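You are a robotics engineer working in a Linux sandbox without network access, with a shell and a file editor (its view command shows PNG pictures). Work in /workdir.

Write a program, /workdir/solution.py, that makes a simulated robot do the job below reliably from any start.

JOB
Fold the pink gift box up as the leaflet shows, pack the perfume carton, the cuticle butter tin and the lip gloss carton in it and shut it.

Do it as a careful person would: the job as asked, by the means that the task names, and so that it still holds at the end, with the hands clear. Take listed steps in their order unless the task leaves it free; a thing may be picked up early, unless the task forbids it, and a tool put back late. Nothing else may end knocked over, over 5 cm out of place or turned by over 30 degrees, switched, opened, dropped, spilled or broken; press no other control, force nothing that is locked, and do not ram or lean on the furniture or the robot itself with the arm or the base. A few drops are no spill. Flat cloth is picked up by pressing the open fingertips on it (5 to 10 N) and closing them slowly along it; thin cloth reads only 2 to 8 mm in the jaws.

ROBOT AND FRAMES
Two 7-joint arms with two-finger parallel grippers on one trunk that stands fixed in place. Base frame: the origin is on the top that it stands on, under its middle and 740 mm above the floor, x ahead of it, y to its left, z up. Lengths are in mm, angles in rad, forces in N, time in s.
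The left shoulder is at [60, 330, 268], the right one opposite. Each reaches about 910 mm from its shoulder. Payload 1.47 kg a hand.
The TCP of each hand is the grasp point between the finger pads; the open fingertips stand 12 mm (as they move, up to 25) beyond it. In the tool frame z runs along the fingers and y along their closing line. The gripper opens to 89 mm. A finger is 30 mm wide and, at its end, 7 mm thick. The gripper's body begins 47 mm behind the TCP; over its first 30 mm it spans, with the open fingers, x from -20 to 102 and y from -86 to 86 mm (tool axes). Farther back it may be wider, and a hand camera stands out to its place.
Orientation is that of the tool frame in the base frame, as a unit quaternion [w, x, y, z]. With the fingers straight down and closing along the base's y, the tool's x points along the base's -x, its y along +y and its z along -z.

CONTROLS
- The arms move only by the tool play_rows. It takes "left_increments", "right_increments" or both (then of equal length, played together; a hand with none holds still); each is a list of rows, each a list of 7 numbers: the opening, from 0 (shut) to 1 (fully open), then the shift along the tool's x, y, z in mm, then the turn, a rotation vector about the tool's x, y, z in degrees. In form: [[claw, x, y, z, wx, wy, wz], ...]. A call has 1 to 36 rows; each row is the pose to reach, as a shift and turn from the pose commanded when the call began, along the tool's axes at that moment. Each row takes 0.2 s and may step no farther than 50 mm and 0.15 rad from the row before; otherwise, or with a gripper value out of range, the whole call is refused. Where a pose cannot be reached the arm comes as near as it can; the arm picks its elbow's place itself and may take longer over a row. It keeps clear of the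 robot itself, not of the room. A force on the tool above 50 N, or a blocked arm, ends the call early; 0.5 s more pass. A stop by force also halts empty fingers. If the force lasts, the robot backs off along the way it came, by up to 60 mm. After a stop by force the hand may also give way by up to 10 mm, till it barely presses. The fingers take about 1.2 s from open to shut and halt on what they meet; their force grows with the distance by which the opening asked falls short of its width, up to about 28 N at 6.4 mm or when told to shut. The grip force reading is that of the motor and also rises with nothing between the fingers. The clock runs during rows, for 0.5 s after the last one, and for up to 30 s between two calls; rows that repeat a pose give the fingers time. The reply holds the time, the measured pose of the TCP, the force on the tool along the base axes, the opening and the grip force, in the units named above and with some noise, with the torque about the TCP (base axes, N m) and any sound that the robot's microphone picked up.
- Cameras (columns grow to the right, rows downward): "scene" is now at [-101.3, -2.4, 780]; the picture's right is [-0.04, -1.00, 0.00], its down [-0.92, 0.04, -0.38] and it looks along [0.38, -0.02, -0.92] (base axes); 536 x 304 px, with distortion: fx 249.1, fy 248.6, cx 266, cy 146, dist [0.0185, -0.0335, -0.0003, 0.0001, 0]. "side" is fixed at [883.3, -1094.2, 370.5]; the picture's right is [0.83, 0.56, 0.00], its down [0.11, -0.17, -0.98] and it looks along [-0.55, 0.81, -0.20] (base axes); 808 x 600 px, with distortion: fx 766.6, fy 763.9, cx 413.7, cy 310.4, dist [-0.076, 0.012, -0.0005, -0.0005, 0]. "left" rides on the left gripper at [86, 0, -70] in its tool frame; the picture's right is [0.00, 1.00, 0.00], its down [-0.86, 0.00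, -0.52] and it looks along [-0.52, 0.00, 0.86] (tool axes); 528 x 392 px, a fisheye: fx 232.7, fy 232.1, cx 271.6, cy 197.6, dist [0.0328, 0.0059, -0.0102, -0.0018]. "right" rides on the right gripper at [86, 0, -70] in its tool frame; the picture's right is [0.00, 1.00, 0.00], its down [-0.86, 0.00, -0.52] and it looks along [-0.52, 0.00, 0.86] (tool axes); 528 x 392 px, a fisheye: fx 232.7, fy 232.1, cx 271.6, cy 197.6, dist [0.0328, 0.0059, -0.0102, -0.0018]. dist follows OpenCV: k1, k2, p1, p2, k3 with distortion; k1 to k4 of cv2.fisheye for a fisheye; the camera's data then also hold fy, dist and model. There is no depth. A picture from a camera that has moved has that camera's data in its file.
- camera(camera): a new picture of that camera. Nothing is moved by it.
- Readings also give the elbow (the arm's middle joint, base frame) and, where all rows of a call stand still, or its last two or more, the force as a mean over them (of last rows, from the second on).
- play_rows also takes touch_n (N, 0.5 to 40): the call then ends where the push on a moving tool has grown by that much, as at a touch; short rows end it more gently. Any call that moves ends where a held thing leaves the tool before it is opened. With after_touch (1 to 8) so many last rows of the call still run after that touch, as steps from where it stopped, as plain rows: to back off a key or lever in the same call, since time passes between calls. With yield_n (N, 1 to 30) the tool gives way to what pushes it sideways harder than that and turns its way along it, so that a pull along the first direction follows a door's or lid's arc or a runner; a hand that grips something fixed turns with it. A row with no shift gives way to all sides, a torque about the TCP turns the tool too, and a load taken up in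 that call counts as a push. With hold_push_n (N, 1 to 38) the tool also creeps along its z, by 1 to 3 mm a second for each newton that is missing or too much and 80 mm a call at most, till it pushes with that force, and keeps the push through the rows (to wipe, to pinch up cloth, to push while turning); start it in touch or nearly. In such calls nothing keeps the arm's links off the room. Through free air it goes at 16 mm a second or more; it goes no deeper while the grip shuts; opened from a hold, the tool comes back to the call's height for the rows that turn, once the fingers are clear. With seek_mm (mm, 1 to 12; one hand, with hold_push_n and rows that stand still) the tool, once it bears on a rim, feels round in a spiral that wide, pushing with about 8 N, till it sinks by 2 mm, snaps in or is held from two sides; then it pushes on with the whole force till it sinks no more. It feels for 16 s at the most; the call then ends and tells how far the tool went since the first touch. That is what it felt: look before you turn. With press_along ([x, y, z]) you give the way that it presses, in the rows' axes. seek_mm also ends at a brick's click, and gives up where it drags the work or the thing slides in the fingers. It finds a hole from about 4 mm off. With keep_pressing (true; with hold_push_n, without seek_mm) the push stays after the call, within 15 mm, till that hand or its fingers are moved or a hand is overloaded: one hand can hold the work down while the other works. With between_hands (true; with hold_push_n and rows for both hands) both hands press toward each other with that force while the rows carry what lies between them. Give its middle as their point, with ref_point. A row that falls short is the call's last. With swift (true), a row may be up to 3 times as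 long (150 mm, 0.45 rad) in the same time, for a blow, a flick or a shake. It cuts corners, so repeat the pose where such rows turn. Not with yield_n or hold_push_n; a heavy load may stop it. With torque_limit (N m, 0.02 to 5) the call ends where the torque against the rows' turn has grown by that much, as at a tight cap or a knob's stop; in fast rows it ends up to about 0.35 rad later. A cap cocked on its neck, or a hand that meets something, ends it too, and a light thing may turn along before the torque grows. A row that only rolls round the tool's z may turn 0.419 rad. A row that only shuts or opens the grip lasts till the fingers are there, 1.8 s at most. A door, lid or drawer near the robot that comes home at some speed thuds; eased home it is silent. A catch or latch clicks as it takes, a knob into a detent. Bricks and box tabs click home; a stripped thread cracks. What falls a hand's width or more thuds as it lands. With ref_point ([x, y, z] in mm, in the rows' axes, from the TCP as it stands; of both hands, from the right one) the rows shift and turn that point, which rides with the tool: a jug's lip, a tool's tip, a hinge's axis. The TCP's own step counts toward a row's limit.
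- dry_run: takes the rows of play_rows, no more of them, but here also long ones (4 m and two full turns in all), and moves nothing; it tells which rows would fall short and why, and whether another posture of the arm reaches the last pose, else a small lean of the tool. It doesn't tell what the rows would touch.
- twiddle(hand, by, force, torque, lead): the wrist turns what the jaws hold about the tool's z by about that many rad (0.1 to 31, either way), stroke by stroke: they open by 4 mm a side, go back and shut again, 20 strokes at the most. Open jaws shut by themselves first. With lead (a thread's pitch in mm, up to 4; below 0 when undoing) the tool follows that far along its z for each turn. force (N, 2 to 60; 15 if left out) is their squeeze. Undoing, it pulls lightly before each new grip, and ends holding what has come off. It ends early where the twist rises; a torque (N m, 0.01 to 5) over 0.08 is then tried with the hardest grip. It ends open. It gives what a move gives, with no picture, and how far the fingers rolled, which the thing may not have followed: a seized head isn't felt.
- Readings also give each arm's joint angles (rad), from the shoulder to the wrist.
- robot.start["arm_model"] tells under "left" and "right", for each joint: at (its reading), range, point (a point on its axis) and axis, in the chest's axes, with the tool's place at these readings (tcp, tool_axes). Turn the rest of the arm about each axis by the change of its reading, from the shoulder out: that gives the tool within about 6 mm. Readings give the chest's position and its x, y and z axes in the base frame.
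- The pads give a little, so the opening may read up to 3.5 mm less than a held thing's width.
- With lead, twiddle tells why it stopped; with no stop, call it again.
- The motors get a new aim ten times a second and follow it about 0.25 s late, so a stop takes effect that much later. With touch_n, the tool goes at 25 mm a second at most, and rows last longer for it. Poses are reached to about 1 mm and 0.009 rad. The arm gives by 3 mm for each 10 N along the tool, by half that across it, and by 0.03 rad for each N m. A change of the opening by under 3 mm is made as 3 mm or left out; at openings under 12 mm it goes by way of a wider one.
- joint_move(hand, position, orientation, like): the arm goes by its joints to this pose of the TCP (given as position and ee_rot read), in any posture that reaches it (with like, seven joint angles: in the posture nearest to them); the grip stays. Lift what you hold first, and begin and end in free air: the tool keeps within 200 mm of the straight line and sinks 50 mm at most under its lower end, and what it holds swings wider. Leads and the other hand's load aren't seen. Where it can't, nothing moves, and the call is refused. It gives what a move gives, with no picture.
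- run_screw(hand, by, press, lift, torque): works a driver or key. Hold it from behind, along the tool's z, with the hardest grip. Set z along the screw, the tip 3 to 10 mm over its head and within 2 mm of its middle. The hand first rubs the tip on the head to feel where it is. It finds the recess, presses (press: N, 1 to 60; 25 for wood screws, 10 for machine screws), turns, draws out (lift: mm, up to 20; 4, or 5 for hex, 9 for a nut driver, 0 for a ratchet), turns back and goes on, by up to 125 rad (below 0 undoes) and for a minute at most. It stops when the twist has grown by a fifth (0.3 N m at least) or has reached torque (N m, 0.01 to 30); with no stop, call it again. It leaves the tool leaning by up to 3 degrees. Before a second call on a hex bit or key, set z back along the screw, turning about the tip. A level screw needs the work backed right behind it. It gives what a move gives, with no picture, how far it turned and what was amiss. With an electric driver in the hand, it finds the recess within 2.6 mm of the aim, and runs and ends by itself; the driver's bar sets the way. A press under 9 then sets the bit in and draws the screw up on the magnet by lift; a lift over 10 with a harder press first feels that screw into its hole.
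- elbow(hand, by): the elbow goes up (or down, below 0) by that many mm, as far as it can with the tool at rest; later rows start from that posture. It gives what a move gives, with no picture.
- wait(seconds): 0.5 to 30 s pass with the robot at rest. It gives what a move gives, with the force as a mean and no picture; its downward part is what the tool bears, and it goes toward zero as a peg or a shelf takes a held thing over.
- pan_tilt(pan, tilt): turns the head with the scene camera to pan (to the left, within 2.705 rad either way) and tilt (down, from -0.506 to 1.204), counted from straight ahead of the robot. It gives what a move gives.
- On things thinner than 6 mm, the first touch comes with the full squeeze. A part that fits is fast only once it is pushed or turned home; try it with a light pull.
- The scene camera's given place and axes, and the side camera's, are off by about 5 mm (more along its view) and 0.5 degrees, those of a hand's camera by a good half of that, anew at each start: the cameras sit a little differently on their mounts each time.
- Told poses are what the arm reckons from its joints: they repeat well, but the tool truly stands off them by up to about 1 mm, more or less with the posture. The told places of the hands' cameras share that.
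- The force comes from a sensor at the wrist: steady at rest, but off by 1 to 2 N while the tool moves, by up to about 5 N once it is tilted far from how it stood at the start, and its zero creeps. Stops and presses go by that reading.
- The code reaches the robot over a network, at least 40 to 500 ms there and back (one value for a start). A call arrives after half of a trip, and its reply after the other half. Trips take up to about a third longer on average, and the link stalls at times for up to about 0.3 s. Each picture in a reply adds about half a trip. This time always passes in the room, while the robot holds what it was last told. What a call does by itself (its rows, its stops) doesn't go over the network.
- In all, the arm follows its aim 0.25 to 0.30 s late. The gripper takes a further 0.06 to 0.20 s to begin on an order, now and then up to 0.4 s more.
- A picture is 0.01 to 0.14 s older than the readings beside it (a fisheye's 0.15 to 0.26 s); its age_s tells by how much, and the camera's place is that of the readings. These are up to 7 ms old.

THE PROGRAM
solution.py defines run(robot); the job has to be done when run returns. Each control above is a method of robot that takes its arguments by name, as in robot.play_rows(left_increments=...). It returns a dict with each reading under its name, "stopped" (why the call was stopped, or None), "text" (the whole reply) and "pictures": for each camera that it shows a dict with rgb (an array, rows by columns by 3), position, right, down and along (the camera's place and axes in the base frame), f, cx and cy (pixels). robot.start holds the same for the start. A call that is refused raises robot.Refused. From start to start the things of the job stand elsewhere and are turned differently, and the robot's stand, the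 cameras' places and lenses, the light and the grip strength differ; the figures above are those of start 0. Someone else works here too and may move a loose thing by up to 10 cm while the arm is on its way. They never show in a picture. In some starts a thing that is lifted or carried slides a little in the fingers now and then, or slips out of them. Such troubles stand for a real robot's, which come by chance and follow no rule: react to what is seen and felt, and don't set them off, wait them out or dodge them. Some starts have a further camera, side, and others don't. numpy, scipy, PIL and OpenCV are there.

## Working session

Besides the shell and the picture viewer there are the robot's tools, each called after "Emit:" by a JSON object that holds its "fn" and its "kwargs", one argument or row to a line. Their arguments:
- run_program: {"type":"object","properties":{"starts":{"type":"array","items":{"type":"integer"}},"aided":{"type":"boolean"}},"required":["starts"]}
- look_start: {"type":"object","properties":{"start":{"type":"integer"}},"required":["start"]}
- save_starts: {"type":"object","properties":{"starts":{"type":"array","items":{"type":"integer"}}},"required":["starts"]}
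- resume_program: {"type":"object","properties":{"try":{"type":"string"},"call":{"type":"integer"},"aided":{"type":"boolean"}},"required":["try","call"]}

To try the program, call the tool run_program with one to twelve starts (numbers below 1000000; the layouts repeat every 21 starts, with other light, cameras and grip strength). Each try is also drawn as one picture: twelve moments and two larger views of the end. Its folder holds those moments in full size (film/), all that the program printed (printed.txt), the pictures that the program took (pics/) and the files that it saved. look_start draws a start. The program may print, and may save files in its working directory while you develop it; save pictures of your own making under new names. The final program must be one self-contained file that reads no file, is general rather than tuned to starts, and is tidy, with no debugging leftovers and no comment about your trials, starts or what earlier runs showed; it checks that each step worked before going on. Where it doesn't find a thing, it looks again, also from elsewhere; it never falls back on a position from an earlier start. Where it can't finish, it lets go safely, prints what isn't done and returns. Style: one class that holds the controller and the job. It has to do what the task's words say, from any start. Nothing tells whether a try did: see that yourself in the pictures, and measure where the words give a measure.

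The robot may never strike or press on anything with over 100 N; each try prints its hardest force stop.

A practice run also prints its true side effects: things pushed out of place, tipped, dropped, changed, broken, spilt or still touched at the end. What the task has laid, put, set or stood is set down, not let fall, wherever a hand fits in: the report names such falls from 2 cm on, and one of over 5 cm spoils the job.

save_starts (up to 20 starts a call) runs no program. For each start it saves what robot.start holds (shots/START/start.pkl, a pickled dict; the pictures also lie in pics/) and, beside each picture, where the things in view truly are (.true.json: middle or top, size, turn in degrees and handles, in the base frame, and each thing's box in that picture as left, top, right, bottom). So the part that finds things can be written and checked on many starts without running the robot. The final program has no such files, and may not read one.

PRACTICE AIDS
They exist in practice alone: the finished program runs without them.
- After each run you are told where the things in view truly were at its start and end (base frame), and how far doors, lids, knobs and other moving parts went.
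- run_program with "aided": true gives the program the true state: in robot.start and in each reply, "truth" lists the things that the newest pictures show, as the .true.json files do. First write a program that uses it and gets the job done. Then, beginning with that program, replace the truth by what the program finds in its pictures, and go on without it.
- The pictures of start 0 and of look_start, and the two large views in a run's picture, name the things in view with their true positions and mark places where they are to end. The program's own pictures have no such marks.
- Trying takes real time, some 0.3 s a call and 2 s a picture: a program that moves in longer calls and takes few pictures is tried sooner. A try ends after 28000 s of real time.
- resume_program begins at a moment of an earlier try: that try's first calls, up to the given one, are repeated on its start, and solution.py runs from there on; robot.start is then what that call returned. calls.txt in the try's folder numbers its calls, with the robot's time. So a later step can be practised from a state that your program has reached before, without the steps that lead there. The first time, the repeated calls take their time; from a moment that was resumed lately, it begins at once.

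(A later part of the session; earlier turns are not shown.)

```bash
cd /workdir; cat src/e_job.py | head -330
```

```text
    # ---- Ways of touching the card

    @staticmethod
    def at_edge(hinge, out, radius, angle, lag=0., lean=0., kink=0.):
        """Shut fingers with their narrow side behind a flap's edge, and their tips `lag` past that edge."""
        out = np.array([*out, 0.])
        edge = np.array([*hinge, CARD / 2]) + radius * (out * cos(angle) + Z * sin(angle))
        slope = min(lean, 90 - angle - kink)
        point = edge - lag * (out * sin(slope) + Z * cos(slope)) + (out * sin(angle) - Z * cos(angle)) * CARD / 2
        point[2] = max(point[2], 2.5 + 30 * sin(lean))
        return tip_at(point, aim(out, out * lean), x=-15)

    def behind(self, panel, spot, R, folds):
        """Shut fingers against the outer face of a panel, at a spot (u, v) of the flat blank."""
        turned, shift = panel_frames({**self.folds, **folds})[panel]
        normal = np.clip(-4 * R.T @ turned[:, 2], -1, 1)
        return tip_at(turned @ [*spot, 0] + shift, R, x=-15 * normal[0], y=-11 * normal[1])

    def prepare(self, ways, shapes=()):
        """Bring the box to a place where one of the ways can be done. Returns that way and the working hand."""
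        flat, planner = self.folds['front'] < 60, None
        for attempt in range(30 if flat else 6):
            (cost,), (choice,) = self.rate(ways, shapes, self.place[None])
            self.note('plan', cost, choice[1], self.place, choice[0].get('tag'))
            limit = cost - .6 - attempt * (.05 if flat else .4)
            if limit < .2:
                return choice
            planner = planner or (self.slide_plan if flat else self.carry_plan)(ways, shapes)
            move = planner(limit)
            if move is None:
                break
            move()
            self.look()
        if move or cost > CEILING:
            raise Blocked('the box does not come to a place where the hands can work on it')
        return choice

    def carry(self, hand, hold, path):
        """Slide the box by its front wall along a path of places."""
        self.travel(hand, placed(backed(hold, 50), path[0]), [placed(hold, place) for place in path], path)
        self.confirm(hand)
        self.take_wall(hand, hold)
        self.move(hand, *(placed(hold._replace(o=0), place) for place in path[1:]), step=20, rest=1)
        self.place = path[-1]
        self.grip(hand, hold.o)
        self.withdraw(hand, 50)

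    def drag(self, spots, shift, twist):
        """Press the open fingertips on one of the spots of the flat blank, and shift or twist it. It lags behind."""
        parts, options = np.linspace(0, 1, 5), []
        for hand, spot, roll in itertools.product(HANDS, spots, range(0, 360, 180 if twist else 45)):
            ways, turns = ((parts - (1 - share) / 2) / share for share in (DRAG_SHARE, TWIST_SHARE))
            places = spread(spot[None], self.place) + np.outer(ways, shift) + np.outer(self.place[2] + roll + turns * twist, Z)
            poses = placed(tip_at(Z * CARD, aim(X), OPEN), places)
            cost = max(self.stroke_cost(hand, backed(poses, height)) for height in (0, 60))
            cost += shortfall(self.off_edges(poses.p).min(), 60, 15)
            cost += np.linalg.norm(poses.p[0] - self.goal[hand].p) / 2000 + (1 - poses.R[0, :, 0] @ self.goal[hand].R[:, 0]) / 10
            options.append((cost, hand, spot, [Pose(p, R, OPEN) for p, R in zip(poses.p, poses.R)]))
        options = sorted(options, key=lambda option: option[0])
        cost, hand, spot, poses = min((option for option in options[:5] if option[0] < options[0][0] + 3),
                                      key=lambda option: option[0] + self.route(option[1], backed(option[3][0], 60), None, 2)[1] / 2)
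        self.note('plan', 'drag', cost, hand, spot, shift, twist)
        self.travel(hand, shifted(poses[0], Z * 60), poses)
        self.move(hand, shifted(poses[0], Z * 10), rest=1)
        self.touch(hand, -Z * 18)
        self.move(hand, self.goal[hand], rest=3, hold_push_n=10)
        self.place = slid(self.place, spot, shift, twist)
        self.move(hand, *(shifted(pose, self.goal[hand].p - poses[0].p) for pose in poses[1:]), step=7, hold_push_n=10)
        self.withdraw(hand, 150 if self.arm_cost(hand, backed(self.goal[hand], 150))[0] < cost + 1 else 60)

    def confirm(self, hand):
        """Check from where a hand is that nobody has moved the box since the last look."""
        state = self.box_state()
        fit = self.fit([self.view(hand)], BLANK, box_frames, 'pink', state, np.r_[3, 3, 1.5, np.full(len(CREASES), 1.5)])
        self.note('confirm', hand, fit)
        if fit.count > 20 and (fit.share < .3 or np.linalg.norm((fit.state - state)[:3] * [1, 1, 2]) > 7):
            raise Blocked('the box is not where it was')

    def take_places(self, hand, start, hold, force=0):
        """Bring one hand to where its work starts. The other one presses on the box with `force`, or else grips it."""
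        holder = OTHER[hand]
        above = {hand: placed(start, self.place), holder: placed(backed(hold, 75), self.place)}
        first = max(HANDS, key=lambda h: self.route(h, above[h], above[OTHER[h]], 0)[1] + .5 * (h == holder))
        self.travel(first, above[first], [placed(hold, self.place)] * (first == holder))
        self.busy.add(first)
        if first == hand:
            self.travel(holder, above[holder])
        self.confirm(holder)
        if force:
            self.follow(holder, [backed(shifted(hold, Z * 14), 20), shifted(hold, Z * 14)], rest=1)
            self.press(holder, force)
        else:
            self.take_wall(holder, hold)
        if first == holder:
            self.travel(hand, above[hand])
        self.busy.discard(hand)

    def take_wall(self, hand, hold):
        self.follow(hand, [backed(hold, 42)])
        self.ease(hand, hold)
        self.grip(hand, 0)
        self.busy.add(hand)

    def ease(self, hand, *poses):
        """Go through poses of the box frame where nothing should be in the way."""
        if self.follow(hand, poses, step=12, touch_n=7):
            raise Blocked(f'something is in the way of the {hand} hand')

    def let_up(self, hand):
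        self.anchor = None
        if self.reading[hand + '_gripper_force'] > 15 and self.measured(hand).o > 1:
            self.grip(hand, 34)
        self.settle(hand)
        self.withdraw(hand)

    def lift_edge(self, hand, hinge, out, radius, top, push):
        """Raise a flat flap by friction: push on its edge and swing the fingertip up round its crease.

        Returns whether the flap is still felt at the top of the swing.
        """
        outward = turn(Z, self.place[2]) @ [*out, 0]
        self.follow(hand, [shifted(self.at_edge(hinge, out, radius + 7, 0), Z * 3)], rest=2)
        zero = self.force(hand)
        self.touch(hand, -Z * 12, 2)
        level, give = self.goal[hand], self.give(hand)
        wanted = outward * (push + 1) + Z * 3
        self.move(hand, shifted(level, -outward * 7 - Z * .5), shifted(level, -outward * 7 - .7 * give @ wanted),
                  step=5, rest=1)
        self.load(hand, wanted, zero)
        start = shifted(self.goal[hand], give @ (Z * 3 + outward * push))
        rays = [outward * cos(angle) + Z * sin(angle) for angle in np.linspace(0, top, 7)[1:]]
        self.move(hand, *(shifted(start, (ray - outward) * radius - give @ ray * push) for ray in rays), rest=2)
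        return (self.force(hand) - zero) @ outward > 2.5

    # ---- The steps of the leaflet

    def fold_front(self):
        ways = []
        for side, camera in itertools.product((1, -1), (X, -X)):
            sweep = [self.at_edge((-side * 30, -54), -Y[:2], 61, angle, 15) for angle in range(14, 151, 8)]
            flick = self.at_edge((side * 50, -54), -Y[:2], 70, 0)
            ways.append(dict(side=side, sweep=sweep, work=[flick, sweep[0], sweep[9], sweep[-1]], tag=(side, camera),
                             hold=tip_at((side * 58, 22, CARD), aim(camera, (side * 22, 8)))))
        way, hand = self.prepare(ways, [{'front': 90}])
        self.take_places(hand, shifted(way['work'][0], Z * 50), way['hold'], 25)
        flat = self.folds['front'] < 10
        self.expect({'front': (86, 10), **{('front ear', side): (-8, 8) for side in (1, -1)}})
        if flat and not self.lift_edge(hand, (way['side'] * 50, -54), -Y[:2], 63, 42, 11):
            raise Blocked('the front wall slipped off the fingertip')
        clear = shifted(self.at_edge((way['side'] * 50, -54), -Y[:2], 78, 0), Z * 3)
        sweep = way['sweep']
        self.follow(hand, [shifted(clear, Z * 35), clear, shifted(sweep[0], -Y * 14), *sweep], rest=1)
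        self.note('pushed')
        self.wait(8)
        self.follow(hand, [*sweep[:8:-1], shifted(sweep[9], -Y * 25), shifted(sweep[9], -Y * 25 + Z * 50)])
        self.let_up(OTHER[hand])

    def lift_tuck(self):
        ways = [dict(u=u, work=[self.at_edge((u, 221.4), Y[:2], 63, angle) for angle in (0, 50)], tag=(u, camera, lean),
                     hold=tip_at((u, 168, CARD), aim(camera, (lean, -18))))
                for u in (-45, 45) for camera in (X, -X, -Y) for lean in (-15, 15)]
        way, hand = self.prepare(ways)
        self.take_places(hand, shifted(way['work'][0], Z * 50), way['hold'], 25)
        self.expect({'tuck': (24, 10)})
        self.lift_edge(hand, (way['u'], 221.4), Y[:2], 56.6, 52, 11)
        self.wait(3)
        self.follow(hand, [shifted(way['work'][1], Y * 35), shifted(way['work'][1], Y * 35 + Z * 30)])
        self.let_up(OTHER[hand])

    def fold_back(self):
        """Swing the back wall up by the tuck flap's edge, then push it on over by the lid."""
        ways = []
        for side, u, (spot, lean) in itertools.product((1, -1), (0, 55), ((155, 25), (203, 6))):
            hinge = (side * u, 54)
            up = [self.at_edge(hinge, Y[:2], 218, angle, 16, np.interp(angle, (20, 70), (25, 0)), 22)
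                  for angle in range(6, 115, 6)]
            over = [self.at_edge(hinge, Y[:2], np.interp(angle, (90, 125, 144), (167, 135, 120)), angle, 28,
                                 np.interp(angle, (55, 105), (25, 0))) for angle in range(42, 145, 6)]
            ways.append(dict(work=[shifted(up[0], Y * 16), *up, *over], up=up, over=over, tag=(side, u, spot),
                             hold=tip_at((side * spot, 0, CARD), aim(side * X, (side * lean, 0)), OPEN)))
        way, hand = self.prepare(ways, [{'back': 45}, {'back': 90}, {'back': 135}])
        up, over = way['up'], way['over']
        self.take_places(hand, shifted(way['work'][0], Z * 50), way['hold'], 22)
        low = self.folds['back'] < 50
        self.expect({'back': (80, 10), 'lid': (0, 8), 'tuck': (None, 8),
                     **{(part, side): (None, 6) for part in ('back ear', 'wing') for side in (1, -1)}})
        if low:
            self.follow(hand, [way['work'][0], *up], step=25)
            self.note('up')
            self.wait(5)
            self.follow(hand, [*up[:7:-1], shifted(up[7], Y * 15)], step=25)
        self.follow(hand, over, step=25)
        self.note('over')
        self.wait(8)
        self.follow(hand, [*over[:4:-1], shifted(over[5], Y * 20 + Z * 10), shifted(over[5], Y * 20 + Z * 90)], step=25)
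        self.let_up(OTHER[hand])

    @staticmethod
    def far_holds(side):
        """Grips on the front wall, away from one side."""
        return [tip_at((-side * 50, -54, 34), aim(-side * X, (-side * lean, 0)), 34.) for lean in (5, 17)]

    def fold_ear(self, side, wall):
        """Turn an ear in, past square, so that it springs back to nearly square. `wall` is -1 in front, 1 behind."""
        ear = ('back ear' if wall > 0 else 'front ear', side)
        R = aim((side, -.36), (side * 42, -24)) if wall > 0 else aim(side * X, (side * 20, 0))
        sweep = [self.behind(ear, (side * 123, wall * (86 if wall > 0 else 80)), R, {ear: angle})
                 for angle in np.linspace(self.folds[ear] - 27, 144, 13)]
        sweep[0] = shifted(sweep[0], [side * 6, 8 * (wall > 0), 0])
        entry = shifted(sweep[0], [side * 45, 0, 30])
        back = [pose for pose in sweep[::-1] if side * (pose.p + pose.R[:, 2] * 25)[0] < 118][:6]
        way, hand = self.prepare([dict(work=[entry, *sweep], hold=hold) for hold in self.far_holds(side)])
        self.take_places(hand, entry, way['hold'])
        self.expect({ear: (82, 10), PANELS[ear][0]: (None, 6), **({('wing', side): (None, 8), 'lid': (None, 4)} if wall > 0 else {})})
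        self.ease(hand, sweep[0])
        self.follow(hand, sweep[1:], step=20)
        self.note('ear')
        self.wait(8)
        self.follow(hand, back, step=20)
        self.withdraw(hand, 70)
        self.let_up(OTHER[hand])

    def lift_side(self, side):
        """Bend the end of a side flap up, so that a finger can get under it."""
        out = side * X[:2]
        work = [self.at_edge((side * 160, -12), out, radius, angle) for radius, angle in ((72, 0), (65, 60))]
        way, hand = self.prepare([dict(work=work, hold=hold) for hold in self.far_holds(side)])
        self.take_places(hand, shifted(work[0], Z * 50), way['hold'])
        self.expect({('outer', side): (None, 4), ('top', side): (3, 3), ('inner', side): (25, 10)})
        self.lift_edge(hand, (side * 160, -12), out, 65, 60, 8)
        self.wait(4)
        self.follow(hand, [shifted(work[1], side * X * 45), shifted(work[1], side * X * 45 + Z * 40)], step=25)
        self.let_up(OTHER[hand])

    def tip_lid_back(self):
        """Bend the lid back, so that it leaves room over the box."""
        ways = []
        for side in (1, -1):
            sweep = [self.at_edge((side * 55, 54), -Y[:2], 154, angle, 16) for angle in range(58, 131, 8)]
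            sweep = [shifted(pose, Z * 63) for pose in sweep]
            ways += [dict(work=[shifted(sweep[0], Z * 60), *sweep], hold=hold) for hold in self.far_holds(side)]
        way, hand = self.prepare(ways, [{'lid': -40}])
        self.take_places(hand, way['work'][0], way['hold'])
        self.expect({'lid': (-14, 10), 'tuck': (None, 6)})
        self.follow(hand, way['work'][1:], step=25)
        self.note('lid')
        self.wait(6)
        self.follow(hand, way['work'][::-1], step=30)
        self.let_up(OTHER[hand])

    @staticmethod
    def over_side(side, u, z, lean, opening=0.):
        """The hand across a side wall, leaning outward, with the edge of its inner finger's pad at (u, z)."""
        R = aim(-Y, (side * lean, -11))
        return tip_at((side * u, -10, z), R, opening, y=-np.sign(side * R[0, 1]) * opening / 2)

    def caging(self, side):
        """Poses in which the fingers close loosely round a side flap's inner wall, stand the flap up and let it sink back."""
        def along(outer, lean, opening, depth=22):
            out, across = np.array([sin(lean), cos(lean)]), np.array([-cos(lean), sin(lean)])
            crease = [93.3, CARD / 2] + 63 * np.array([cos(outer), sin(outer)]) + 7 * unit(out + 2 * np.array([cos(outer), sin(outer)]))
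            return self.over_side(side, *crease + depth * out + (opening - 3.5) * across, lean, opening)
        entry = [self.over_side(side, u, z, 44, 46.) for u, z in ((217, 82), (217, 43), (172, 43))]
        return (entry + [along(0, 44, opening) for opening in (46., 40., 34., 28., 22., 16., 11., 7.)]
                + [along(outer, 44 - outer / 2, 7.) for outer in range(12, 85, 12)]
                + [along(64, 14, 7.), along(45, 25, 7.), along(45, 25, 14.), along(45, 25, 14., 90)])

    def raising(self, side, outer):
        """Poses in which shut fingers push a half-raised side flap upright and come to stand on its ridge."""
        keys = []
        for angle in np.linspace(outer, 78, 4):
            turned, shift = panel_frames({('outer', side): angle, ('top', side): 10, ('inner', side): 35})['inner', side]
            u, _, z = turned @ [side * 171, 0, -6] + shift
            keys.append((side * u, z, np.interp(angle, (40, 78), (44, 18))))
        keys[:0] = [(keys[0][0] + out, keys[0][1] + up, keys[0][2]) for out, up in ((70, 20), (60, -15), (22, -15))]
        return [self.over_side(side, *key) for key in keys + [(91, 81, 18), (87, 76, 15)]]

    def rolling(self, side, outer):
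        """Poses in which one finger stands the outer wall up and the other one rolls the inner wall down behind it."""
        keys = [(93.3 + 48 * cos(angle) + 1.5 - 60, 1.5 + 48 * sin(angle) + 60, 45, 85) for angle in np.linspace(outer - 14, 90, 5)]
        keys += [(55, 82, 38, 51), (72, 70, 28, 26), (76, 61, 18, 21), (71, 53, 8, 25), (65, 41, 0, 31), (61, 28, 0, 35),
                 (62, 17, 0, 34), (67, 11, 0, 29), (76, 11, 0, 20), (84.8, 11, 0, 10)]
        poses = [self.over_side(side, *key) for key in keys]
        return [backed(poses[0], 55), *poses]

    def ear_hold(self, side):
        """A grip on a back ear."""
        lean = 90 - self.folds['back']
        return tip_at([side * 90, 54, CARD / 2] + turn(X, -lean) @ [0, -37, 24], aim(-Y, (0, lean - 22)), 44.)

    def clamp(self, hand, side):
        """From now on, reckon the box's place from a hand that grips one of its sides."""
        def pads():
            return backed(self.measured(hand), -15).p

        def place():
            yaw = self.place[2] + wrap(2 * (heading(self.measured(hand).R[:, 1]) - self.place[2])) / 2
            return np.r_[(pads() - turn(Z, yaw) @ spot)[:2], yaw]
        spot = [side * 90, self.local(pads(), self.place)[1], 0]
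        self.anchor = place

    def square_walls(self, hand, side, hold):
        """Swing the back wall upright by the gripped ear. Then grip the tips of both ears and press the box down.

        The ears are gripped so high above the floor that both walls stand square once the fingertips reach it.
        """
        hinge, swing = np.array([0, 54, CARD / 2]), turn(X, 89 - self.folds['back'])
        self.follow(hand, [Pose(hinge + swing @ (hold.p - hinge), swing @ hold.R, 0)], step=4, rest=3)
        self.note('nudged', self.measured(hand).o)
        self.grip(hand, hold.o)
        self.follow(hand, [tip_at((side * 90, 2.5, 15), aim(-Y, (0, -14)), hold.o)], rest=1)
        self.note('between')
        self.grip(hand, 0)
        gripped = self.measured(hand)
        if not 1.5 < gripped.o < 6:
            raise Blocked('the ears are not between the fingers')
        self.clamp(hand, side)
        self.move(hand, self.goal[hand], rest=16, hold_push_n=27, keep_pressing=True, press_along=(-Z @ gripped.R).tolist())
        self.note('square', self.measured(hand).p[2] - reach(0), self.measured(hand).p - gripped.p)

    def roll_side(self, side):
        """Stand a side flap up, crease its ridge, roll it in over the ears and press its tabs home.

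        The crease under the ridge is stiffer than the one beyond it, so it only bends when the ridge itself is pressed.
        """
        outer = self.folds['outer', side]
        creased = side in self.creased and outer > 30
        caging = self.caging(side) if outer < 30 else []
        raising = [] if creased else self.raising(side, 44 if caging else outer)
        rolling = self.rolling(side, outer if creased else 50)
```

```bash
cd /workdir; cat src/e_job.py | tail -n +331; cat src/a_c_class.py
```

```text
        hold = tip_at((-side * 90, 0, 34), aim(-Y, (0, -14)), 40.) if self.locked else self.ear_hold(-side)
        way, hand = self.prepare([dict(work=caging + raising + rolling, hold=hold)])
        self.take_places(hand, way['work'][0], way['hold'])
        self.expect({'front': (None, 5), 'back': (None, 8), 'lid': (None, 5), ('outer', side): (55, 20), ('top', side): (50, 20),
                     ('inner', side): (30, 20), **{(ear, end): (None, 5) for ear in ('front ear', 'back ear') for end in (1, -1)}})
        if self.locked:
            self.clamp(OTHER[hand], -side)
        else:
            self.square_walls(OTHER[hand], -side, hold)
        clicks = self.clicks
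        if caging:
            self.follow(hand, caging, step=12)
            self.note('caged')
        if not creased:
            self.follow(hand, raising[:2], step=20)
            zero, felt = self.force(hand), []
            self.follow(hand, raising[2:], step=12)
            self.note('raised')
            sag = self.give(hand) @ turn(Z, self.place[2]) @ [side * .3, 0, 1]
            for u, z, lean, force in ((86, 73, 15, 8), (85, 71, 13, 14), (83, 68, 6, 18), (81, 65, 0, 14)):
                self.move(hand, shifted(placed(self.over_side(side, u, z, lean), self.place), -sag * force), step=2, rest=1)
                self.note('ridge', self.local(self.measured(hand).p + self.measured(hand).R[:, 2] * reach(0), self.place))
                felt.append(self.force(hand)[2] - zero[2])
            if max(felt) < 4:
                raise Blocked('the side flap did not come up')
            self.wait(6)
            self.creased.add(side)
            self.follow(hand, [self.over_side(side, 100, 95, 20), self.over_side(side, 150, 135, 40)], step=20)
            self.note('off')
            self.follow(hand, rolling[:1], rest=3)
        zero = self.force(hand)
        self.follow(hand, rolling[1:], step=5, rest=1)
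        self.note('rolled')
        self.grip(hand, 0)
        self.note('shut', self.reading[hand + '_opening'])
        self.load(hand, np.zeros(3), zero)
        self.note('centred', self.reading[hand + '_opening'], self.local(self.measured(hand).p + self.measured(hand).R[:, 2] * reach(0), self.place))
        if not 6.5 < self.measured(hand).o < 13:
            raise Blocked('the side walls did not close over the ears')
        self.move(hand, *[self.goal[hand]._replace(o=opening) for opening in (13, 13, 13, 20)], rest=1)
        self.note('open')
        self.move(hand, backed(self.goal[hand], 70), step=20)
        ridge = self.over_side(side, 88.5, 76, 0)
        self.follow(hand, [ridge], rest=5)
        self.note('above')
        self.press(hand, 28)
        self.note('pressed')
        if self.clicks > clicks:
            self.lock(side)
        self.withdraw(hand, 70)
        self.let_up(OTHER[hand])

    def lock(self, side):
        """Note that a side's tabs have clicked home, which holds its walls and ears square."""
        self.locked.add(side)
        for name, angle in ((('outer', side), 92), (('top', side), 92), (('inner', side), 86), (('front ear', side), 90),
                            (('back ear', side), 90), ('front', 89), ('back', 89)):
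            self.folds[name], self.doubts[name] = angle, 2

    @staticmethod
    def grasp(present, pitch, tilt=0):
        """The hand on a present, in a frame under its middle with x along its length."""
        return tip_at((0, 0, 3.5 + 15 * sin(pitch)), aim(X, (pitch, tilt)), present.width)

    def way_in(self, present, pitch, side):
        """Poses of the box frame that take a present down into the box, the camera toward the front."""
        grasp, tip, poses = self.grasp(present, pitch), max(pitch - 21, 0), []
        for u, v, height, tilt, twist in present.way:
            R = turn(Y, -tilt * np.sign(u) * side) @ turn(Z, twist * side - 90) @ turn(Y, -tip)
            height += CARD + present.width / 2 * sin(tilt) + present.length / 2 * sin(tip)
            poses.append(Pose([side * u, v, height] + R @ grasp.p, R @ grasp.R, 0))
        return poses

    def pick_plan(self, name, hand, pitch):
        """Cost of the best grip of one hand on a present, and that grip in the present's frame."""
        present, place = PRESENTS[name], self.presents[name]
        angles = grid(np.arange(0, 360, 15 if present.length == present.width else 180), (0, -7, 7, -13, 13))
        options = [placed(shifted(self.grasp(present, pitch, tilt), Z * 4)._replace(o=present.width + 16), (0, 0, by))
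                   for by, tilt, _ in angles]
        grips = self.stack([placed(option, place) for option in options])
        cost, balls = self.arm_cost(hand, grips, tray=False)
        cost = np.maximum(cost, self.arm_cost(hand, backed(grips, 100))[0]) + (angles[:, 1] / 11) ** 2
        if self.lies_within(name, 0):
            cost += shortfall(self.gap(balls, self.card(0)), 0, 5)
        fingers = grips.p[:, None] + grid((-15, 0, 15), np.array([-1, 1]) * (present.width / 2 + 14)) @ np.swapaxes(grips.R, 1, 2)
        for other in set(self.presents) - {name}:
            beyond = abs(self.local(fingers, self.presents[other])[..., :2]) - np.array(PRESENTS[other][:2]) / 2
            cost += shortfall(beyond.max(-1).min(-1), 8, 8)
        return cost.min(), options[cost.argmin()]

    def pick_up(self, name, hand, grip, then):
        """Check from just above a present that it is still there, feel for what it lies on, grip it and lift it."""
        planned = self.presents[name]
        self.travel(hand, placed(backed(grip, 100), planned), [placed(grip, planned), *then])
        there = self.sight(name, self.view(hand), planned, 15)
        self.hints[name] = seen = self.presents.pop(name)
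        if not there:
            raise Blocked(f'the {name} is not where it was')
        grip = placed(grip, np.r_[seen[:2], planned[2] + wrap(2 * (seen[2] - planned[2])) / 2])
        self.move(hand, backed(grip, 35), rest=1)
        if not self.move(hand, grip, shifted(grip, -Z * 12), step=3, touch_n=3) or self.goal[hand].p[2] > grip.p[2] + 6:
            raise Blocked(f'the fingers did not come down beside the {name}')
        self.move(hand, shifted(self.goal[hand], Z * 3.5), rest=1)
        self.picked = (hand, self.goal[hand])
        self.busy.add(hand)
        self.grip(hand, 0)
        self.note('grip', self.reading[hand + '_opening'], self.picked[1].p - grip.p)
        self.move(hand, shifted(self.goal[hand], Z * 15), shifted(backed(self.goal[hand], 40), Z * 15), step=15, rest=2)
        self.check_grip(hand)

    def check_grip(self, hand):
        if self.measured(hand).o < 10:
            self.picked = None
            raise Blocked('the present is not between the fingers')

    def set_down(self, hand):
        """Lower the present until it is borne, and let go of it."""
        self.move(hand, shifted(self.goal[hand], -Z * 16), step=1.5, touch_n=3)
        self.note('down', self.local(self.goal[hand].p, self.place), self.reading[hand + '_opening'])
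        self.grip(hand, self.measured(hand).o + 6)
        self.picked = None
        self.withdraw(hand, 90)

    def pack(self, name):
        present, ways = PRESENTS[name], []
        for pitch, side in itertools.product((12, 21, 30), self.packing_sides):
            extra = {hand: self.pick_plan(name, hand, pitch)[0] + pitch / 100 for hand in HANDS}
            work = [pose._replace(o=present.width) for pose in self.way_in(present, pitch, side)]
            ways.append(dict(work=work, extra=extra, pitch=pitch, side=side, tag=(pitch, side, extra)))
        way, hand = self.prepare(ways) if not self.lies_within(name, 0) else self.rate(ways, (), self.place[None])[1][0]
        poses = self.way_in(present, way['pitch'], way['side'])
        self.pick_up(name, hand, self.pick_plan(name, hand, way['pitch'])[1], [placed(pose, self.place) for pose in poses])
        self.travel(hand, placed(poses[0], self.place))
        self.check_grip(hand)
        self.confirm(hand)
        # A touch well down in the box is the floor or another present. Higher up, it is the rim.
        if self.follow(hand, poses[1:], step=12, touch_n=7) and self.goal[hand].p[2] > poses[-1].p[2] + 32:
            raise Blocked(f'the {name} does not go into the box')
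        self.packing_sides = (way['side'],)
        self.hints[name] = np.r_[self.goal[hand].p[:2], self.place[2] + 90]
        self.set_down(hand)

    def lies_within(self, name, margin):
        """Whether a present is in the box, so far from the front and the side walls."""
        outline = self.local(rim(present_shape(PRESENTS[name])[0], lying()(self.presents[name])), self.place)
        return abs(outline[:, 0]).max() < 89 - margin and -56 + margin < outline[:, 1].min() and outline[:, 1].max() < 62

    def crease_tuck(self):
        """Press the tuck flap's edge down toward the lid's hinge, so that the flap folds and the lid stays."""
        ways = []
        for side, camera in itertools.product((1, -1), (-Y, Y)):
            sweep = []
            for angle in np.linspace(self.folds['tuck'], 146, 12):
                lid = np.interp(angle, (self.folds['tuck'], 90), (self.folds['lid'], -20))
                turned, shift = panel_frames({**self.folds, 'lid': lid, 'tuck': angle})['tuck']
                edge, face = np.array([(0, 278, 1.5), (0, 261.4, 0)]) @ turned.T + shift
                sweep.append(tip_at((side * 45, edge[1] + 1.6, max(edge[2], face[2]) + .5), aim(camera)))
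            ways += [dict(work=[shifted(sweep[0], Z * 25), *sweep], hold=hold) for hold in self.far_holds(side)]
        way, hand = self.prepare(ways, [{'lid': -30}])
        self.take_places(hand, way['work'][0], way['hold'])
        self.expect({'tuck': (88, 10), 'lid': (None, 8)})
        self.follow(hand, way['work'][1:], step=12)
        self.note('tuck')
        self.wait(8)
        self.follow(hand, way['work'][:2:-1], step=30)
        self.let_up(OTHER[hand])

    def fold_wing(self, side):
        """Turn a wing of the lid in as far as it goes, so that it springs back to nearly square."""
        wing, sweep = ('wing', side), []
        for angle in np.linspace(self.folds[wing] - 28, 156, 13):
            part = np.clip((angle - 10) / 134, 0, 1)
            R = aim((side, -.6 * part), (side * (40 - 10 * part), 18 - 43 * part))
            sweep.append(self.behind(wing, (side * 120, 158), R, {wing: angle}))
        entry = shifted(sweep[0], [side * 30, 15, 40])
        way, hand = self.prepare([dict(work=[entry, *sweep], hold=hold) for hold in self.far_holds(side)])
        self.take_places(hand, entry, way['hold'])
        self.expect({wing: (89, 10), 'lid': (None, 5), 'tuck': (None, 5)})
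        self.ease(hand, sweep[0])
        self.follow(hand, sweep[1:], step=20)
        self.note('wing')
        self.wait(8)
        self.follow(hand, sweep[:4:-1], step=20)
        self.withdraw(hand, 70)
        self.let_up(OTHER[hand])

    def shut_lid(self):
        """Straddle the lid's upper crease: one finger brings the lid down and the other steers the tuck flap in."""
        keys = ((self.folds['lid'] - 7, 18, 78), (0, 20, 78), (18, 20, 78), (30, 20, 76), (36, 21, 66), (42, 26, (92, 32)),
                (46, 30, (102, 34)), (50, 34, (110, 36)), (54, 38, (111, 38)), (58, 42, (110, 38)), (62, 42, (108, 35)),
                (66, 42, (104, 30)), (71, 39, 54), (76, 34, 58), (83, 26, 60), (91, 16, 60))
        ways = []
        for side in (1, -1):
            sweep = []
            for lid, behind, tuck in keys:
                steered = isinstance(tuck, tuple)
                frames = panel_frames({**self.folds, 'back': 90, 'lid': lid, 'tuck': tuck[0] if steered else 88})
                rear = frames['lid'][0] @ [-side * 15, 221.4 - behind, 0] + frames['lid'][1]
                front = frames['tuck'][0] @ [-side * 15, 221.4 + tuck[1], 0] + frames['tuck'][1] if steered else rear - Y * tuck
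                across = rear - front
                R = aim(-side * X, (0, -np.degrees(np.arctan2(across[2], across[1]))))
                sweep.append(tip_at((rear + front) / 2, R, np.linalg.norm(across)))
            ways += [dict(work=[shifted(sweep[0], Z * 45), *sweep], tag=(side, v),
                          hold=tip_at((side * 102, v, 62.5), aim(side * X, (side * 25, 0)))) for v in (-10,)]
        way, hand = self.prepare(ways)
        self.take_places(hand, way['work'][0], way['hold'], 20)
        self.expect({'lid': (90, 10), 'tuck': (90, 8), **{('wing', side): (None, 5) for side in (1, -1)}})
        self.ease(hand, way['work'][1])
        for k, pose in enumerate(way['work'][2:]):
            self.follow(hand, [pose], step=8, rest=1)
            self.note('shut', keys[k + 1][0], self.reading[hand + '_gripper_force'])
        self.wait(4)
        self.withdraw(hand, 50)
        self.note('released')
        self.let_up(OTHER[hand])

    def press_lid(self):
        """Press the lid's front edge home."""
        way, hand = self.prepare([dict(work=[tip_at((0, -38, 100), aim(camera)), tip_at((0, -38, 62), aim(camera))])
                                  for camera in (X, -X, Y, -Y)])
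        self.travel(hand, placed(shifted(way['work'][0], Z * 20), self.place))
        self.confirm(hand)
        self.expect({'lid': (91, 8)})
        self.follow(hand, way['work'], step=8, touch_n=12)
        self.move(hand, self.goal[hand], rest=8, hold_push_n=12)
        self.note('pressed', self.measured(hand).p[2] - reach(0))
        self.withdraw(hand, 70)

    # ---- The job

    def let_go(self):
        """Bring both hands clear, the one that holds the box last. A present in the hand goes back where it lay."""
        if self.picked:
            hand, pose = self.picked
            with contextlib.suppress(Blocked):
                self.withdraw(hand, 50)
                self.busy.add(hand)
                self.travel(hand, shifted(backed(pose, 40), Z * 25)._replace(o=0))
                self.move(hand, shifted(pose, Z * 8)._replace(o=0), step=12, touch_n=5)
                self.set_down(hand)
        loaded = set(self.picked[:1] if self.picked else ())
        for hand in sorted(set(HANDS) - loaded, key=lambda hand: hand in self.busy):
            with contextlib.suppress(Blocked):
                if self.measured(hand).p[2] < 230:
                    self.let_up(hand)
        self.busy = loaded

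    def ensure(self, what, done, step, *arguments):
        """Do a step, and look, until it is done."""
        self.shunned = []
        for _ in range(5):
            if done():
                return
            self.note('step', what)
            try:
                step(*arguments)
            except Blocked as trouble:
                print(f'Trying again to {what}: {trouble}')
                self.shunned.append(self.place)
                self.let_go()
            self.look()
        if not done():
            raise Failed(f'could not {what}')

    def bend(self, what, crease, angle, step, *arguments):
        self.ensure(what, lambda: self.folds[crease] > angle, step, *arguments)

    def fold_tray(self):
        self.bend('fold the front wall up', 'front', 74, self.fold_front)
        self.bend('bend the tuck flap', 'tuck', 14, self.lift_tuck)
        self.bend('fold the back wall up', 'back', 72, self.fold_back)
        for side, (wall, ear) in itertools.product((1, -1), ((-1, 'front ear'), (1, 'back ear'))):
            self.bend(f'turn a {ear} in', (ear, side), 68, self.fold_ear, side, wall)
        for side in (-1, 1):
            self.ensure('bend a side flap', lambda: sum(self.folds[part, side] for part in ('outer', 'top', 'inner')) > 18,
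                        self.lift_side, side)
            self.ensure('roll a side wall in', lambda: side in self.locked, self.roll_side, side)
            self.ensure('tip the lid back', lambda: self.folds['lid'] < -7, self.tip_lid_back)

    def pack_presents(self):
        def packed(name):
            if name not in self.presents:
                self.locate(name)
            return self.lies_within(name, 8)  # The lid's flaps need room along the walls.
        for _ in range(2):  # The second time round shows whether packing one has shoved another.
            for name in PRESENTS:
                self.ensure(f'pack the {name}', functools.partial(packed, name), self.pack, name)
            self.presents, self.hints = {}, dict.fromkeys(PRESENTS, self.place)

    def fold_lid(self):
        self.bend('fold the tuck flap', 'tuck', 76, self.crease_tuck)
        for side in (1, -1):
            self.bend('fold a wing of the lid', ('wing', side), 82, self.fold_wing, side)
        self.bend('bring the lid down', 'lid', 66, self.shut_lid)
        self.bend('press the lid home', 'lid', 87, self.press_lid)

    def work(self):
        stages = [('find the things', self.survey), ('fold the box up', self.fold_tray),
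                  ('pack the presents', self.pack_presents), ('shut the box', self.fold_lid)]
        try:
            while stages:
                stages[0][1]()
                stages.pop(0)
        except (Failed, Blocked) as trouble:
            print(f'Stopped: {trouble}. Not done: {", ".join(what for what, _ in stages)}.')
            self.let_go()
        else:
            print('The box is folded, packed and shut.')


def run(robot):
    Packer(robot).work()
class Packer:
    def __init__(self, robot):
        self.robot = robot
        self.reading = robot.start
        self.goal = {hand: self.measured(hand) for hand in HANDS}
        self.busy = set()  # hands that hold something
        self.folds = dict.fromkeys(PANELS, 0.)
        self.place = self.table = self.leaflet = self.tray = None
        self.presents, self.hints = {}, {}  # name -> where it has been seen, and where it should be once it has been handled
        self.picked = None  # the hand that has a present, and the pose in which it took it
        self.packing_sides = (1, -1)
        self.creased, self.locked = set(), set()  # sides whose ridge has been bent, and whose tabs are home
        self.clicks = 0
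        self.anchor = None  # tells the box's place from the pose of a hand that has clamped it
        self.shunned = []  # places of the box where the present step has gone wrong
        self.caution = 0  # further room to leave round the arms, once one of them has brushed something
        self.doubts = {}  # crease -> by how much its angle may be off until the next look
        self.mounts = np.zeros(6 * len(CAMERAS))  # shift and turn of each camera on its mount
        self.mount_doubt = np.diag(np.repeat([3, .4, 3, .4, 6, .6], 3) ** 2)
        self.lenses = {}  # each hand's camera in the frame of its tool
        for hand in HANDS:
            view, tool = self.view(hand, robot.start['pictures'][hand]), self.goal[hand]
            self.lenses[hand] = {**view, 'position': (view['told'] - tool.p) @ tool.R, 'axes': tool.R.T @ view['axes']}
```

```bash
cd /workdir; cat src/b_move.py; cat aid.py
```

```text
    # ---- Moving the hands

    def measured(self, hand):
        w, x, y, z = self.reading[hand + '_ee_rot']
        return Pose(np.array(self.reading[hand + '_position']), Rotation.from_quat([x, y, z, w]).as_matrix(),
                    min(self.reading[hand + '_opening'], OPEN))

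    def force(self, hand):
        return np.array(self.reading[hand + '_wrist_force'])

    def call(self, control, **arguments):
        try:
            reply = getattr(self.robot, control)(**arguments)
        except self.robot.Refused as refusal:
            raise Blocked(str(refusal))
        if 'left_position' in reply:
            self.reading = reply
        self.clicks += str(reply.get('heard')).count('click')
        self.caution = min(self.caution + 5 * ('leant on' in reply['text']), 20)
        return reply

    def wait(self, seconds):
        self.call('wait', seconds=seconds)

    def move(self, hand, *poses, step=40., rest=0, **options):
        """Go through poses of the base frame. Returns why the move stopped early, or None."""
        rows, last = [], self.goal[hand]
        for pose in poses:
            swing = Rotation.from_matrix(last.R.T @ pose.R).as_rotvec()
            count = int(np.ceil(max(np.linalg.norm(pose.p - last.p) / step, np.linalg.norm(swing) / .13, 1e-3)))
            rows += [Pose(last.p + (pose.p - last.p) * part, last.R @ Rotation.from_rotvec(swing * part).as_matrix(),
                          pose.o) for part in np.arange(1, count + 1) / count]
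            last = pose
        rows += [last] * rest
        while rows:
            stopped, done = self.play(hand, rows[:36], options)
            if stopped and 'held thing' not in stopped:
                return stopped
            rows = rows[done:]
            if stopped and rows:
                return self.move(hand, *rows, step=step, **options)
        return None

    def play(self, hand, rows, options):
        """Play one call's rows and keep track of the pose that the arm is then commanded to."""
        start = self.goal[hand]
        increments = [[row.o / OPEN, *start.R.T @ (row.p - start.p),
                       *np.degrees(Rotation.from_matrix(start.R.T @ row.R).as_rotvec())] for row in rows]
        reply = self.call('play_rows', **{hand + '_increments': np.array(increments).tolist()}, **options)
        stopped, now = reply['stopped'], self.measured(hand)
        short = 'out of reach' in reply['text']
        touched = bool(stopped) and 'as much as was asked' in stopped
        row = re.match(r'stopped in row (\d+)', stopped or '')
        if touched and row and 'hold_push_n' not in options:
            before, after = ([start] + rows)[int(row[1]) - 1:int(row[1]) + 1]
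            way = unit(after.p - before.p)
            self.goal[hand] = after._replace(p=before.p + way * ((now.p - before.p) @ way))
        elif stopped or short:
            self.goal[hand] = now._replace(o=rows[int(row[1]) - 1].o if row else rows[-1].o)
        else:
            self.goal[hand] = rows[-1]._replace(p=now.p) if 'hold_push_n' in options else rows[-1]
        if short or stopped and not touched and 'held thing' not in stopped:
            raise Blocked(stopped or f'the {hand} hand fell short')
        return stopped, int(row[1]) if row else len(rows)

    def settle(self, hand):
        """In free air the commanded pose is taken to be the measured one, so that small errors do not add up."""
        self.goal[hand] = self.measured(hand)._replace(o=self.goal[hand].o)

    def grip(self, hand, opening):
        self.move(hand, self.goal[hand]._replace(o=opening), rest=1)

    def follow(self, hand, poses, **options):
        """Go through poses of the box frame."""
        if self.anchor:
            self.place = self.anchor()
        return self.move(hand, *(placed(pose, self.place) for pose in poses), **options)

    def touch(self, hand, way, force=2.5):
        """Move slowly by `way` until the hand touches something."""
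        if not self.move(hand, shifted(self.goal[hand], way), step=1.5, touch_n=force):
            raise Blocked(f'the {hand} hand found nothing to touch')

    def give(self, hand):
        """Matrix that turns a force on the tool into the distance by which the arm gives."""
        out = unit((self.goal[hand].p - SHOULDER[hand]) * [1, 1, 0])
        axes = np.column_stack([out, cross(Z, out), Z])
        return axes @ np.linalg.inv([[1.9, 0, -1], [0, 1.9, 0], [-1, 0, 2.8]]) @ axes.T

    def load(self, hand, wanted, zero):
        """Press on what the hand touches until the force on it is `wanted` more than `zero`."""
        for _ in range(3):
            missing = wanted + zero - self.force(hand)
            if np.linalg.norm(missing) < 2:
                break
            self.move(hand, shifted(self.goal[hand], -.85 * self.give(hand) @ missing), step=4, rest=1)

    def press(self, hand, force):
        """Come down on what is under the fingertips and keep pressing on it."""
        self.touch(hand, -Z * 18)
        way = unit(-self.give(hand) @ Z)
        self.busy.add(hand)
        self.move(hand, self.goal[hand], rest=10, hold_push_n=float(force * -way[2]), keep_pressing=True,
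                  press_along=(self.goal[hand].R.T @ way).tolist())

    def withdraw(self, hand, distance=75.):
        """Draw the hand back along its fingers."""
        self.move(hand, backed(self.goal[hand], distance), rest=1)
        self.settle(hand)
        self.busy.discard(hand)

    def travel(self, hand, pose, then=(), places=None):
        """Go through free air to a pose of the base frame.

        The other hand, if it is free, first makes room for that way, for the poses that follow and for the box at
        the places that they take it to.
        """
        other = OTHER[hand]
        if other not in self.busy:
            arms = self.posture(hand, self.stack([pose, *then, *self.route(hand, pose, None, 3)[0]]))[0]
            needed = np.vstack([*arms, *([] if places is None else [self.card(0, places[::2])])])
            if self.gap(needed, self.arm(other)) < 75:
                self.stand_aside(other, needed)
            if self.gap(arms[:1 + len(then)], self.arm(other)).min() < 25:
                raise Blocked(f'the {other} arm cannot make room')
        self.fly(hand, *self.route(hand, pose, self.measured(other)))

    def square_up(self, hand):
        """The upper arm's roll drifts from move to move. Bring it back to the posture that the planner reckons with."""
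        joints = np.array(self.reading[hand + '_joint angles'])
        if abs(joints[2]) > .3 and self.arm_cost(hand, self.measured(hand))[0] < 3:
            joints[[0, 2]] += np.array([1, -1]) * joints[2]
            with contextlib.suppress(Blocked):
                self.call('joint_move', hand=hand, position=self.reading[hand + '_position'],
                          orientation=self.reading[hand + '_ee_rot'], like=joints.tolist())
            self.settle(hand)
            self.note('square', hand, joints, self.reading[hand + '_joint angles'])

    def fly(self, hand, route, cost):
        self.note('plan', 'route', hand, float(cost))
        if cost > 9:
            raise Blocked(f'there is no free way for the {hand} hand')
        self.move(hand, *route, step=25 if self.picked else 45, rest=1)
        self.settle(hand)
        self.square_up(hand)
        if np.linalg.norm(self.goal[hand].p - route[-1].p) > .7:
            self.move(hand, route[-1], rest=1)
            self.settle(hand)

import sys,pickle,time,traceback; sys.path.insert(0,'/workdir')
from job import *
import job
np.set_printoptions(precision=1,suppress=True,linewidth=220)
NAMES={'front wall':'front','back wall':'back','lid':'lid','tuck flap':'tuck'}
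for sn,s in (('right',1),('left',-1)):
    for a,b in (('front ear','front ear'),('back ear','back ear'),('outer wall','outer'),('wall top','top'),('inner wall','inner'),('lid wing','wing')): NAMES[sn+' '+a]=(b,s)
def short(k): return k if isinstance(k,str) else ''.join(w[0] for w in k[0].split())+'+-'[k[1]<0]
ENV={9:(((21,71,46.7),(1220,800)),(-74,60,41)),2:(((333,-170,-90),(1220,800)),(395.7,-145.3,-94))}
class Aided(Packer):
    """practice wrapper: logs the truth"""
    quiet=False
    def __init__(s,robot):
        s.t0=time.time(); s.full=open('full.txt','w'); pics=robot.start.setdefault('pictures',{})
        for h in HANDS:
            if h not in pics: pics[h]=pickle.load(open('/workdir/shots/0/start.pkl','rb'))['pictures'][h]
        super().__init__(robot); s.true={}; s.tf={}; s.fresh={}; s.log=[]; s.n=0; s.take(robot.start); s.sounds=[]; s.shown={}
    def take(s,rep):
        tr=rep.get('truth') or []
        if isinstance(tr,dict): tr=tr.get('things',[])
        s.fresh={}
        for t in tr:
            n=t['name'].replace('pink gift box ',''); s.true[n]=t
            if n in NAMES: s.tf[NAMES[n]]=s.fresh[NAMES[n]]=t['now']
    def call(s,control,**a):
        s.n+=1; rep=super().call(control,**a); s.take(rep)
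        s.log.append({k:v for k,v in rep.items() if k not in('pictures','truth','arm_model')})
        for l in rep['text'].split('\n'):
            if not l.startswith(('t:','left_','right_','chest','head','left joints allow','right joints allow','stops so far')) and 'as much as was asked' not in l and l.strip() and control!='camera' and l!='stopped: None': 'hardest' in l or s.say('  !',l[:150],loud='held thing' not in l and 'hardest' not in l and 'stopped in' not in l)
        return rep
    def tplace(s):
        b=s.true['pink gift box']; return np.array([*b['centre'][:2],b['yaw']],float)
    def tstate(s): return np.r_[s.tplace(),[s.tf.get(n,0) for n in CREASES]]
    def err(s,x,names=None):
        e=x-s.tstate(); b=s.local(np.r_[x[:2],0],s.tplace())
        return f'err u{b[0]:+.1f} v{b[1]:+.1f} y{wrap(e[2]):+.1f} '+' '.join(f'{short(n)}={t:.0f}{d:+.0f}' for k,(n,t,d) in enumerate(zip(CREASES,s.tstate()[3:],e[3:])) if abs(d)>2.5 or (names is not None and names[k]))
    def note(s,*a):
        if a[0]=='plan' and a[1]=='route' and a[3]<1.5: return
        if a[0]=='plan':
            if a[1] not in ('slide',): s.say(*[round(x,1) if isinstance(x,float) else x for x in a[1:]],loud=a[1]=='route' and a[3]>4)
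        elif a[0]=='survey': pickle.dump([{k:v for k,v in w.items() if k!='maps'} for w in a[2]],open('surveyviews.pkl','wb')); s.say('survey',np.array(a[1],float).round(2).tolist(),s.table,s.leaflet,s.tray,s.place)
        elif a[0]=='step': s.say('STEP',a[1],loud=False); s.save(f'./at{s.n:04d}.pkl')
        elif a[0]=='view': s.say(' view',a[1],'%.2f %.2f'%(a[2].share,a[2].latest),a[2].count,s.err(a[2].state),loud=False)
        elif a[0]=='sight':
            _,n,sc,fit,view=a; t=s.true.get(n); e=t and np.r_[fit.state[:2]-t['centre'][:2],wrap(2*(fit.state[2]-t['yaw']))/2*(n[0]!='c')]
            s.say(' sight',n[:4],view['name'],'%.2f %.2f'%(sc,fit.share),fit.count,e,t and s.local(np.array(t['centre']),s.tplace()),t and (round(wrap(t['yaw']-s.tplace()[2])),t['tilt']),loud=bool(t and sc>1.3 and fit.share>.45 and abs(e).max()>5))
        elif a[0]=='confirm': s.say(' confirm',a[1],'%.2f'%a[2].share,a[2].count,s.err(a[2].state),loud=a[2].share<.5)
        elif a[0]=='looked':
            _,views,exp,doubt,fit=a; e=fit.state-s.tstate(); s.say('look',len(views),'%.2f'%fit.share,s.tplace(),s.err(fit.state,doubt[3:]>4),loud=abs(e[:2]).max()>3 or abs(e[3:]).max()>8)
            pickle.dump(dict(views=[{k:v for k,v in w.items() if k!='maps'} for w in views],expected=exp,doubt=doubt,truth=s.tstate(),mounts=s.mounts,mount_doubt=s.mount_doubt,n=s.n,table=s.table),open(f'look{s.n:04d}.pkl','wb'))
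        else: s.say(*a,'|',' '.join(f'{short(k)}={v:.0f}' for k,v in s.fresh.items() if abs(v-s.shown.get(k,0))>.8),'|',*[f'{h[0]}{np.round(s.local(s.force(h)+[*s.place[:2],0],s.place))}' for h in HANDS],s.tplace(),loud=False); s.shown.update({k:v for k,v in s.fresh.items() if abs(v-s.shown.get(k,0))>.8})
    def say(s,*a,loud=True):
        print(f'#{s.n} [{time.time()-s.t0:.0f}/{time.process_time():.0f}]'+'*'*bool(loud),*a,file=s.full,flush=True)
        if not s.quiet or loud and s.quiet!=2: print(f'#{s.n}',*a)
    KEEP=('place','folds','table','leaflet','tray','goal','true','tf','n','mounts','mount_doubt','lenses','doubts','presents','hints','packing_sides','packed','busy','locked','creased','clicks','caution','picked')
    def save(s,name): pickle.dump({k:getattr(s,k) for k in s.KEEP if hasattr(s,k)},open(name if '/' in name else f'/workdir/v/{name}.pkl','wb'))
    def restore(s,name):
        for k,v in pickle.load(open(name if '/' in name else f'/workdir/v/{name}.pkl','rb')).items(): setattr(s,k,v[0] if k=='table' and isinstance(v,tuple) else v)
    def items(s): print('   items',*[f"{n[:4]} {s.local(np.array(s.true[n]['centre']),s.tplace())} yaw {wrap(s.true[n]['yaw']-s.tplace()[2]):.0f} tilt {s.true[n]['tilt']}" for n in PRESENTS if n in s.true])
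def main(cls):
    def deco(f):
        def run(robot):
            d=cls(robot)
            try: f(d)
            except (Blocked,Failed) as e: print('BLOCKED',d.n,e,[np.round(d.reading[h+'_joint angles'],2).tolist() for h in HANDS]); print(''.join(traceback.format_exc().split('\n')[3:12:2])[:600])
            pickle.dump(d.log,open('log.pkl','wb'))
        return run
    return deco
def regoal(d):
    d.goal={h:d.measured(h)._replace(o=d.measured(h).o) for h in HANDS}

def whole(d):
    """the whole job; the program's own prints go to the log"""
    import builtins
    d.quiet=2; job.print=lambda *a: d.say('PRINT',*a)
    try: d.work()
    except Exception: d.say('CRASH',traceback.format_exc()[-700:].replace('\n',' | ')); builtins.print('CRASH')
    d.save(f'./at{d.n:04d}.pkl')
```

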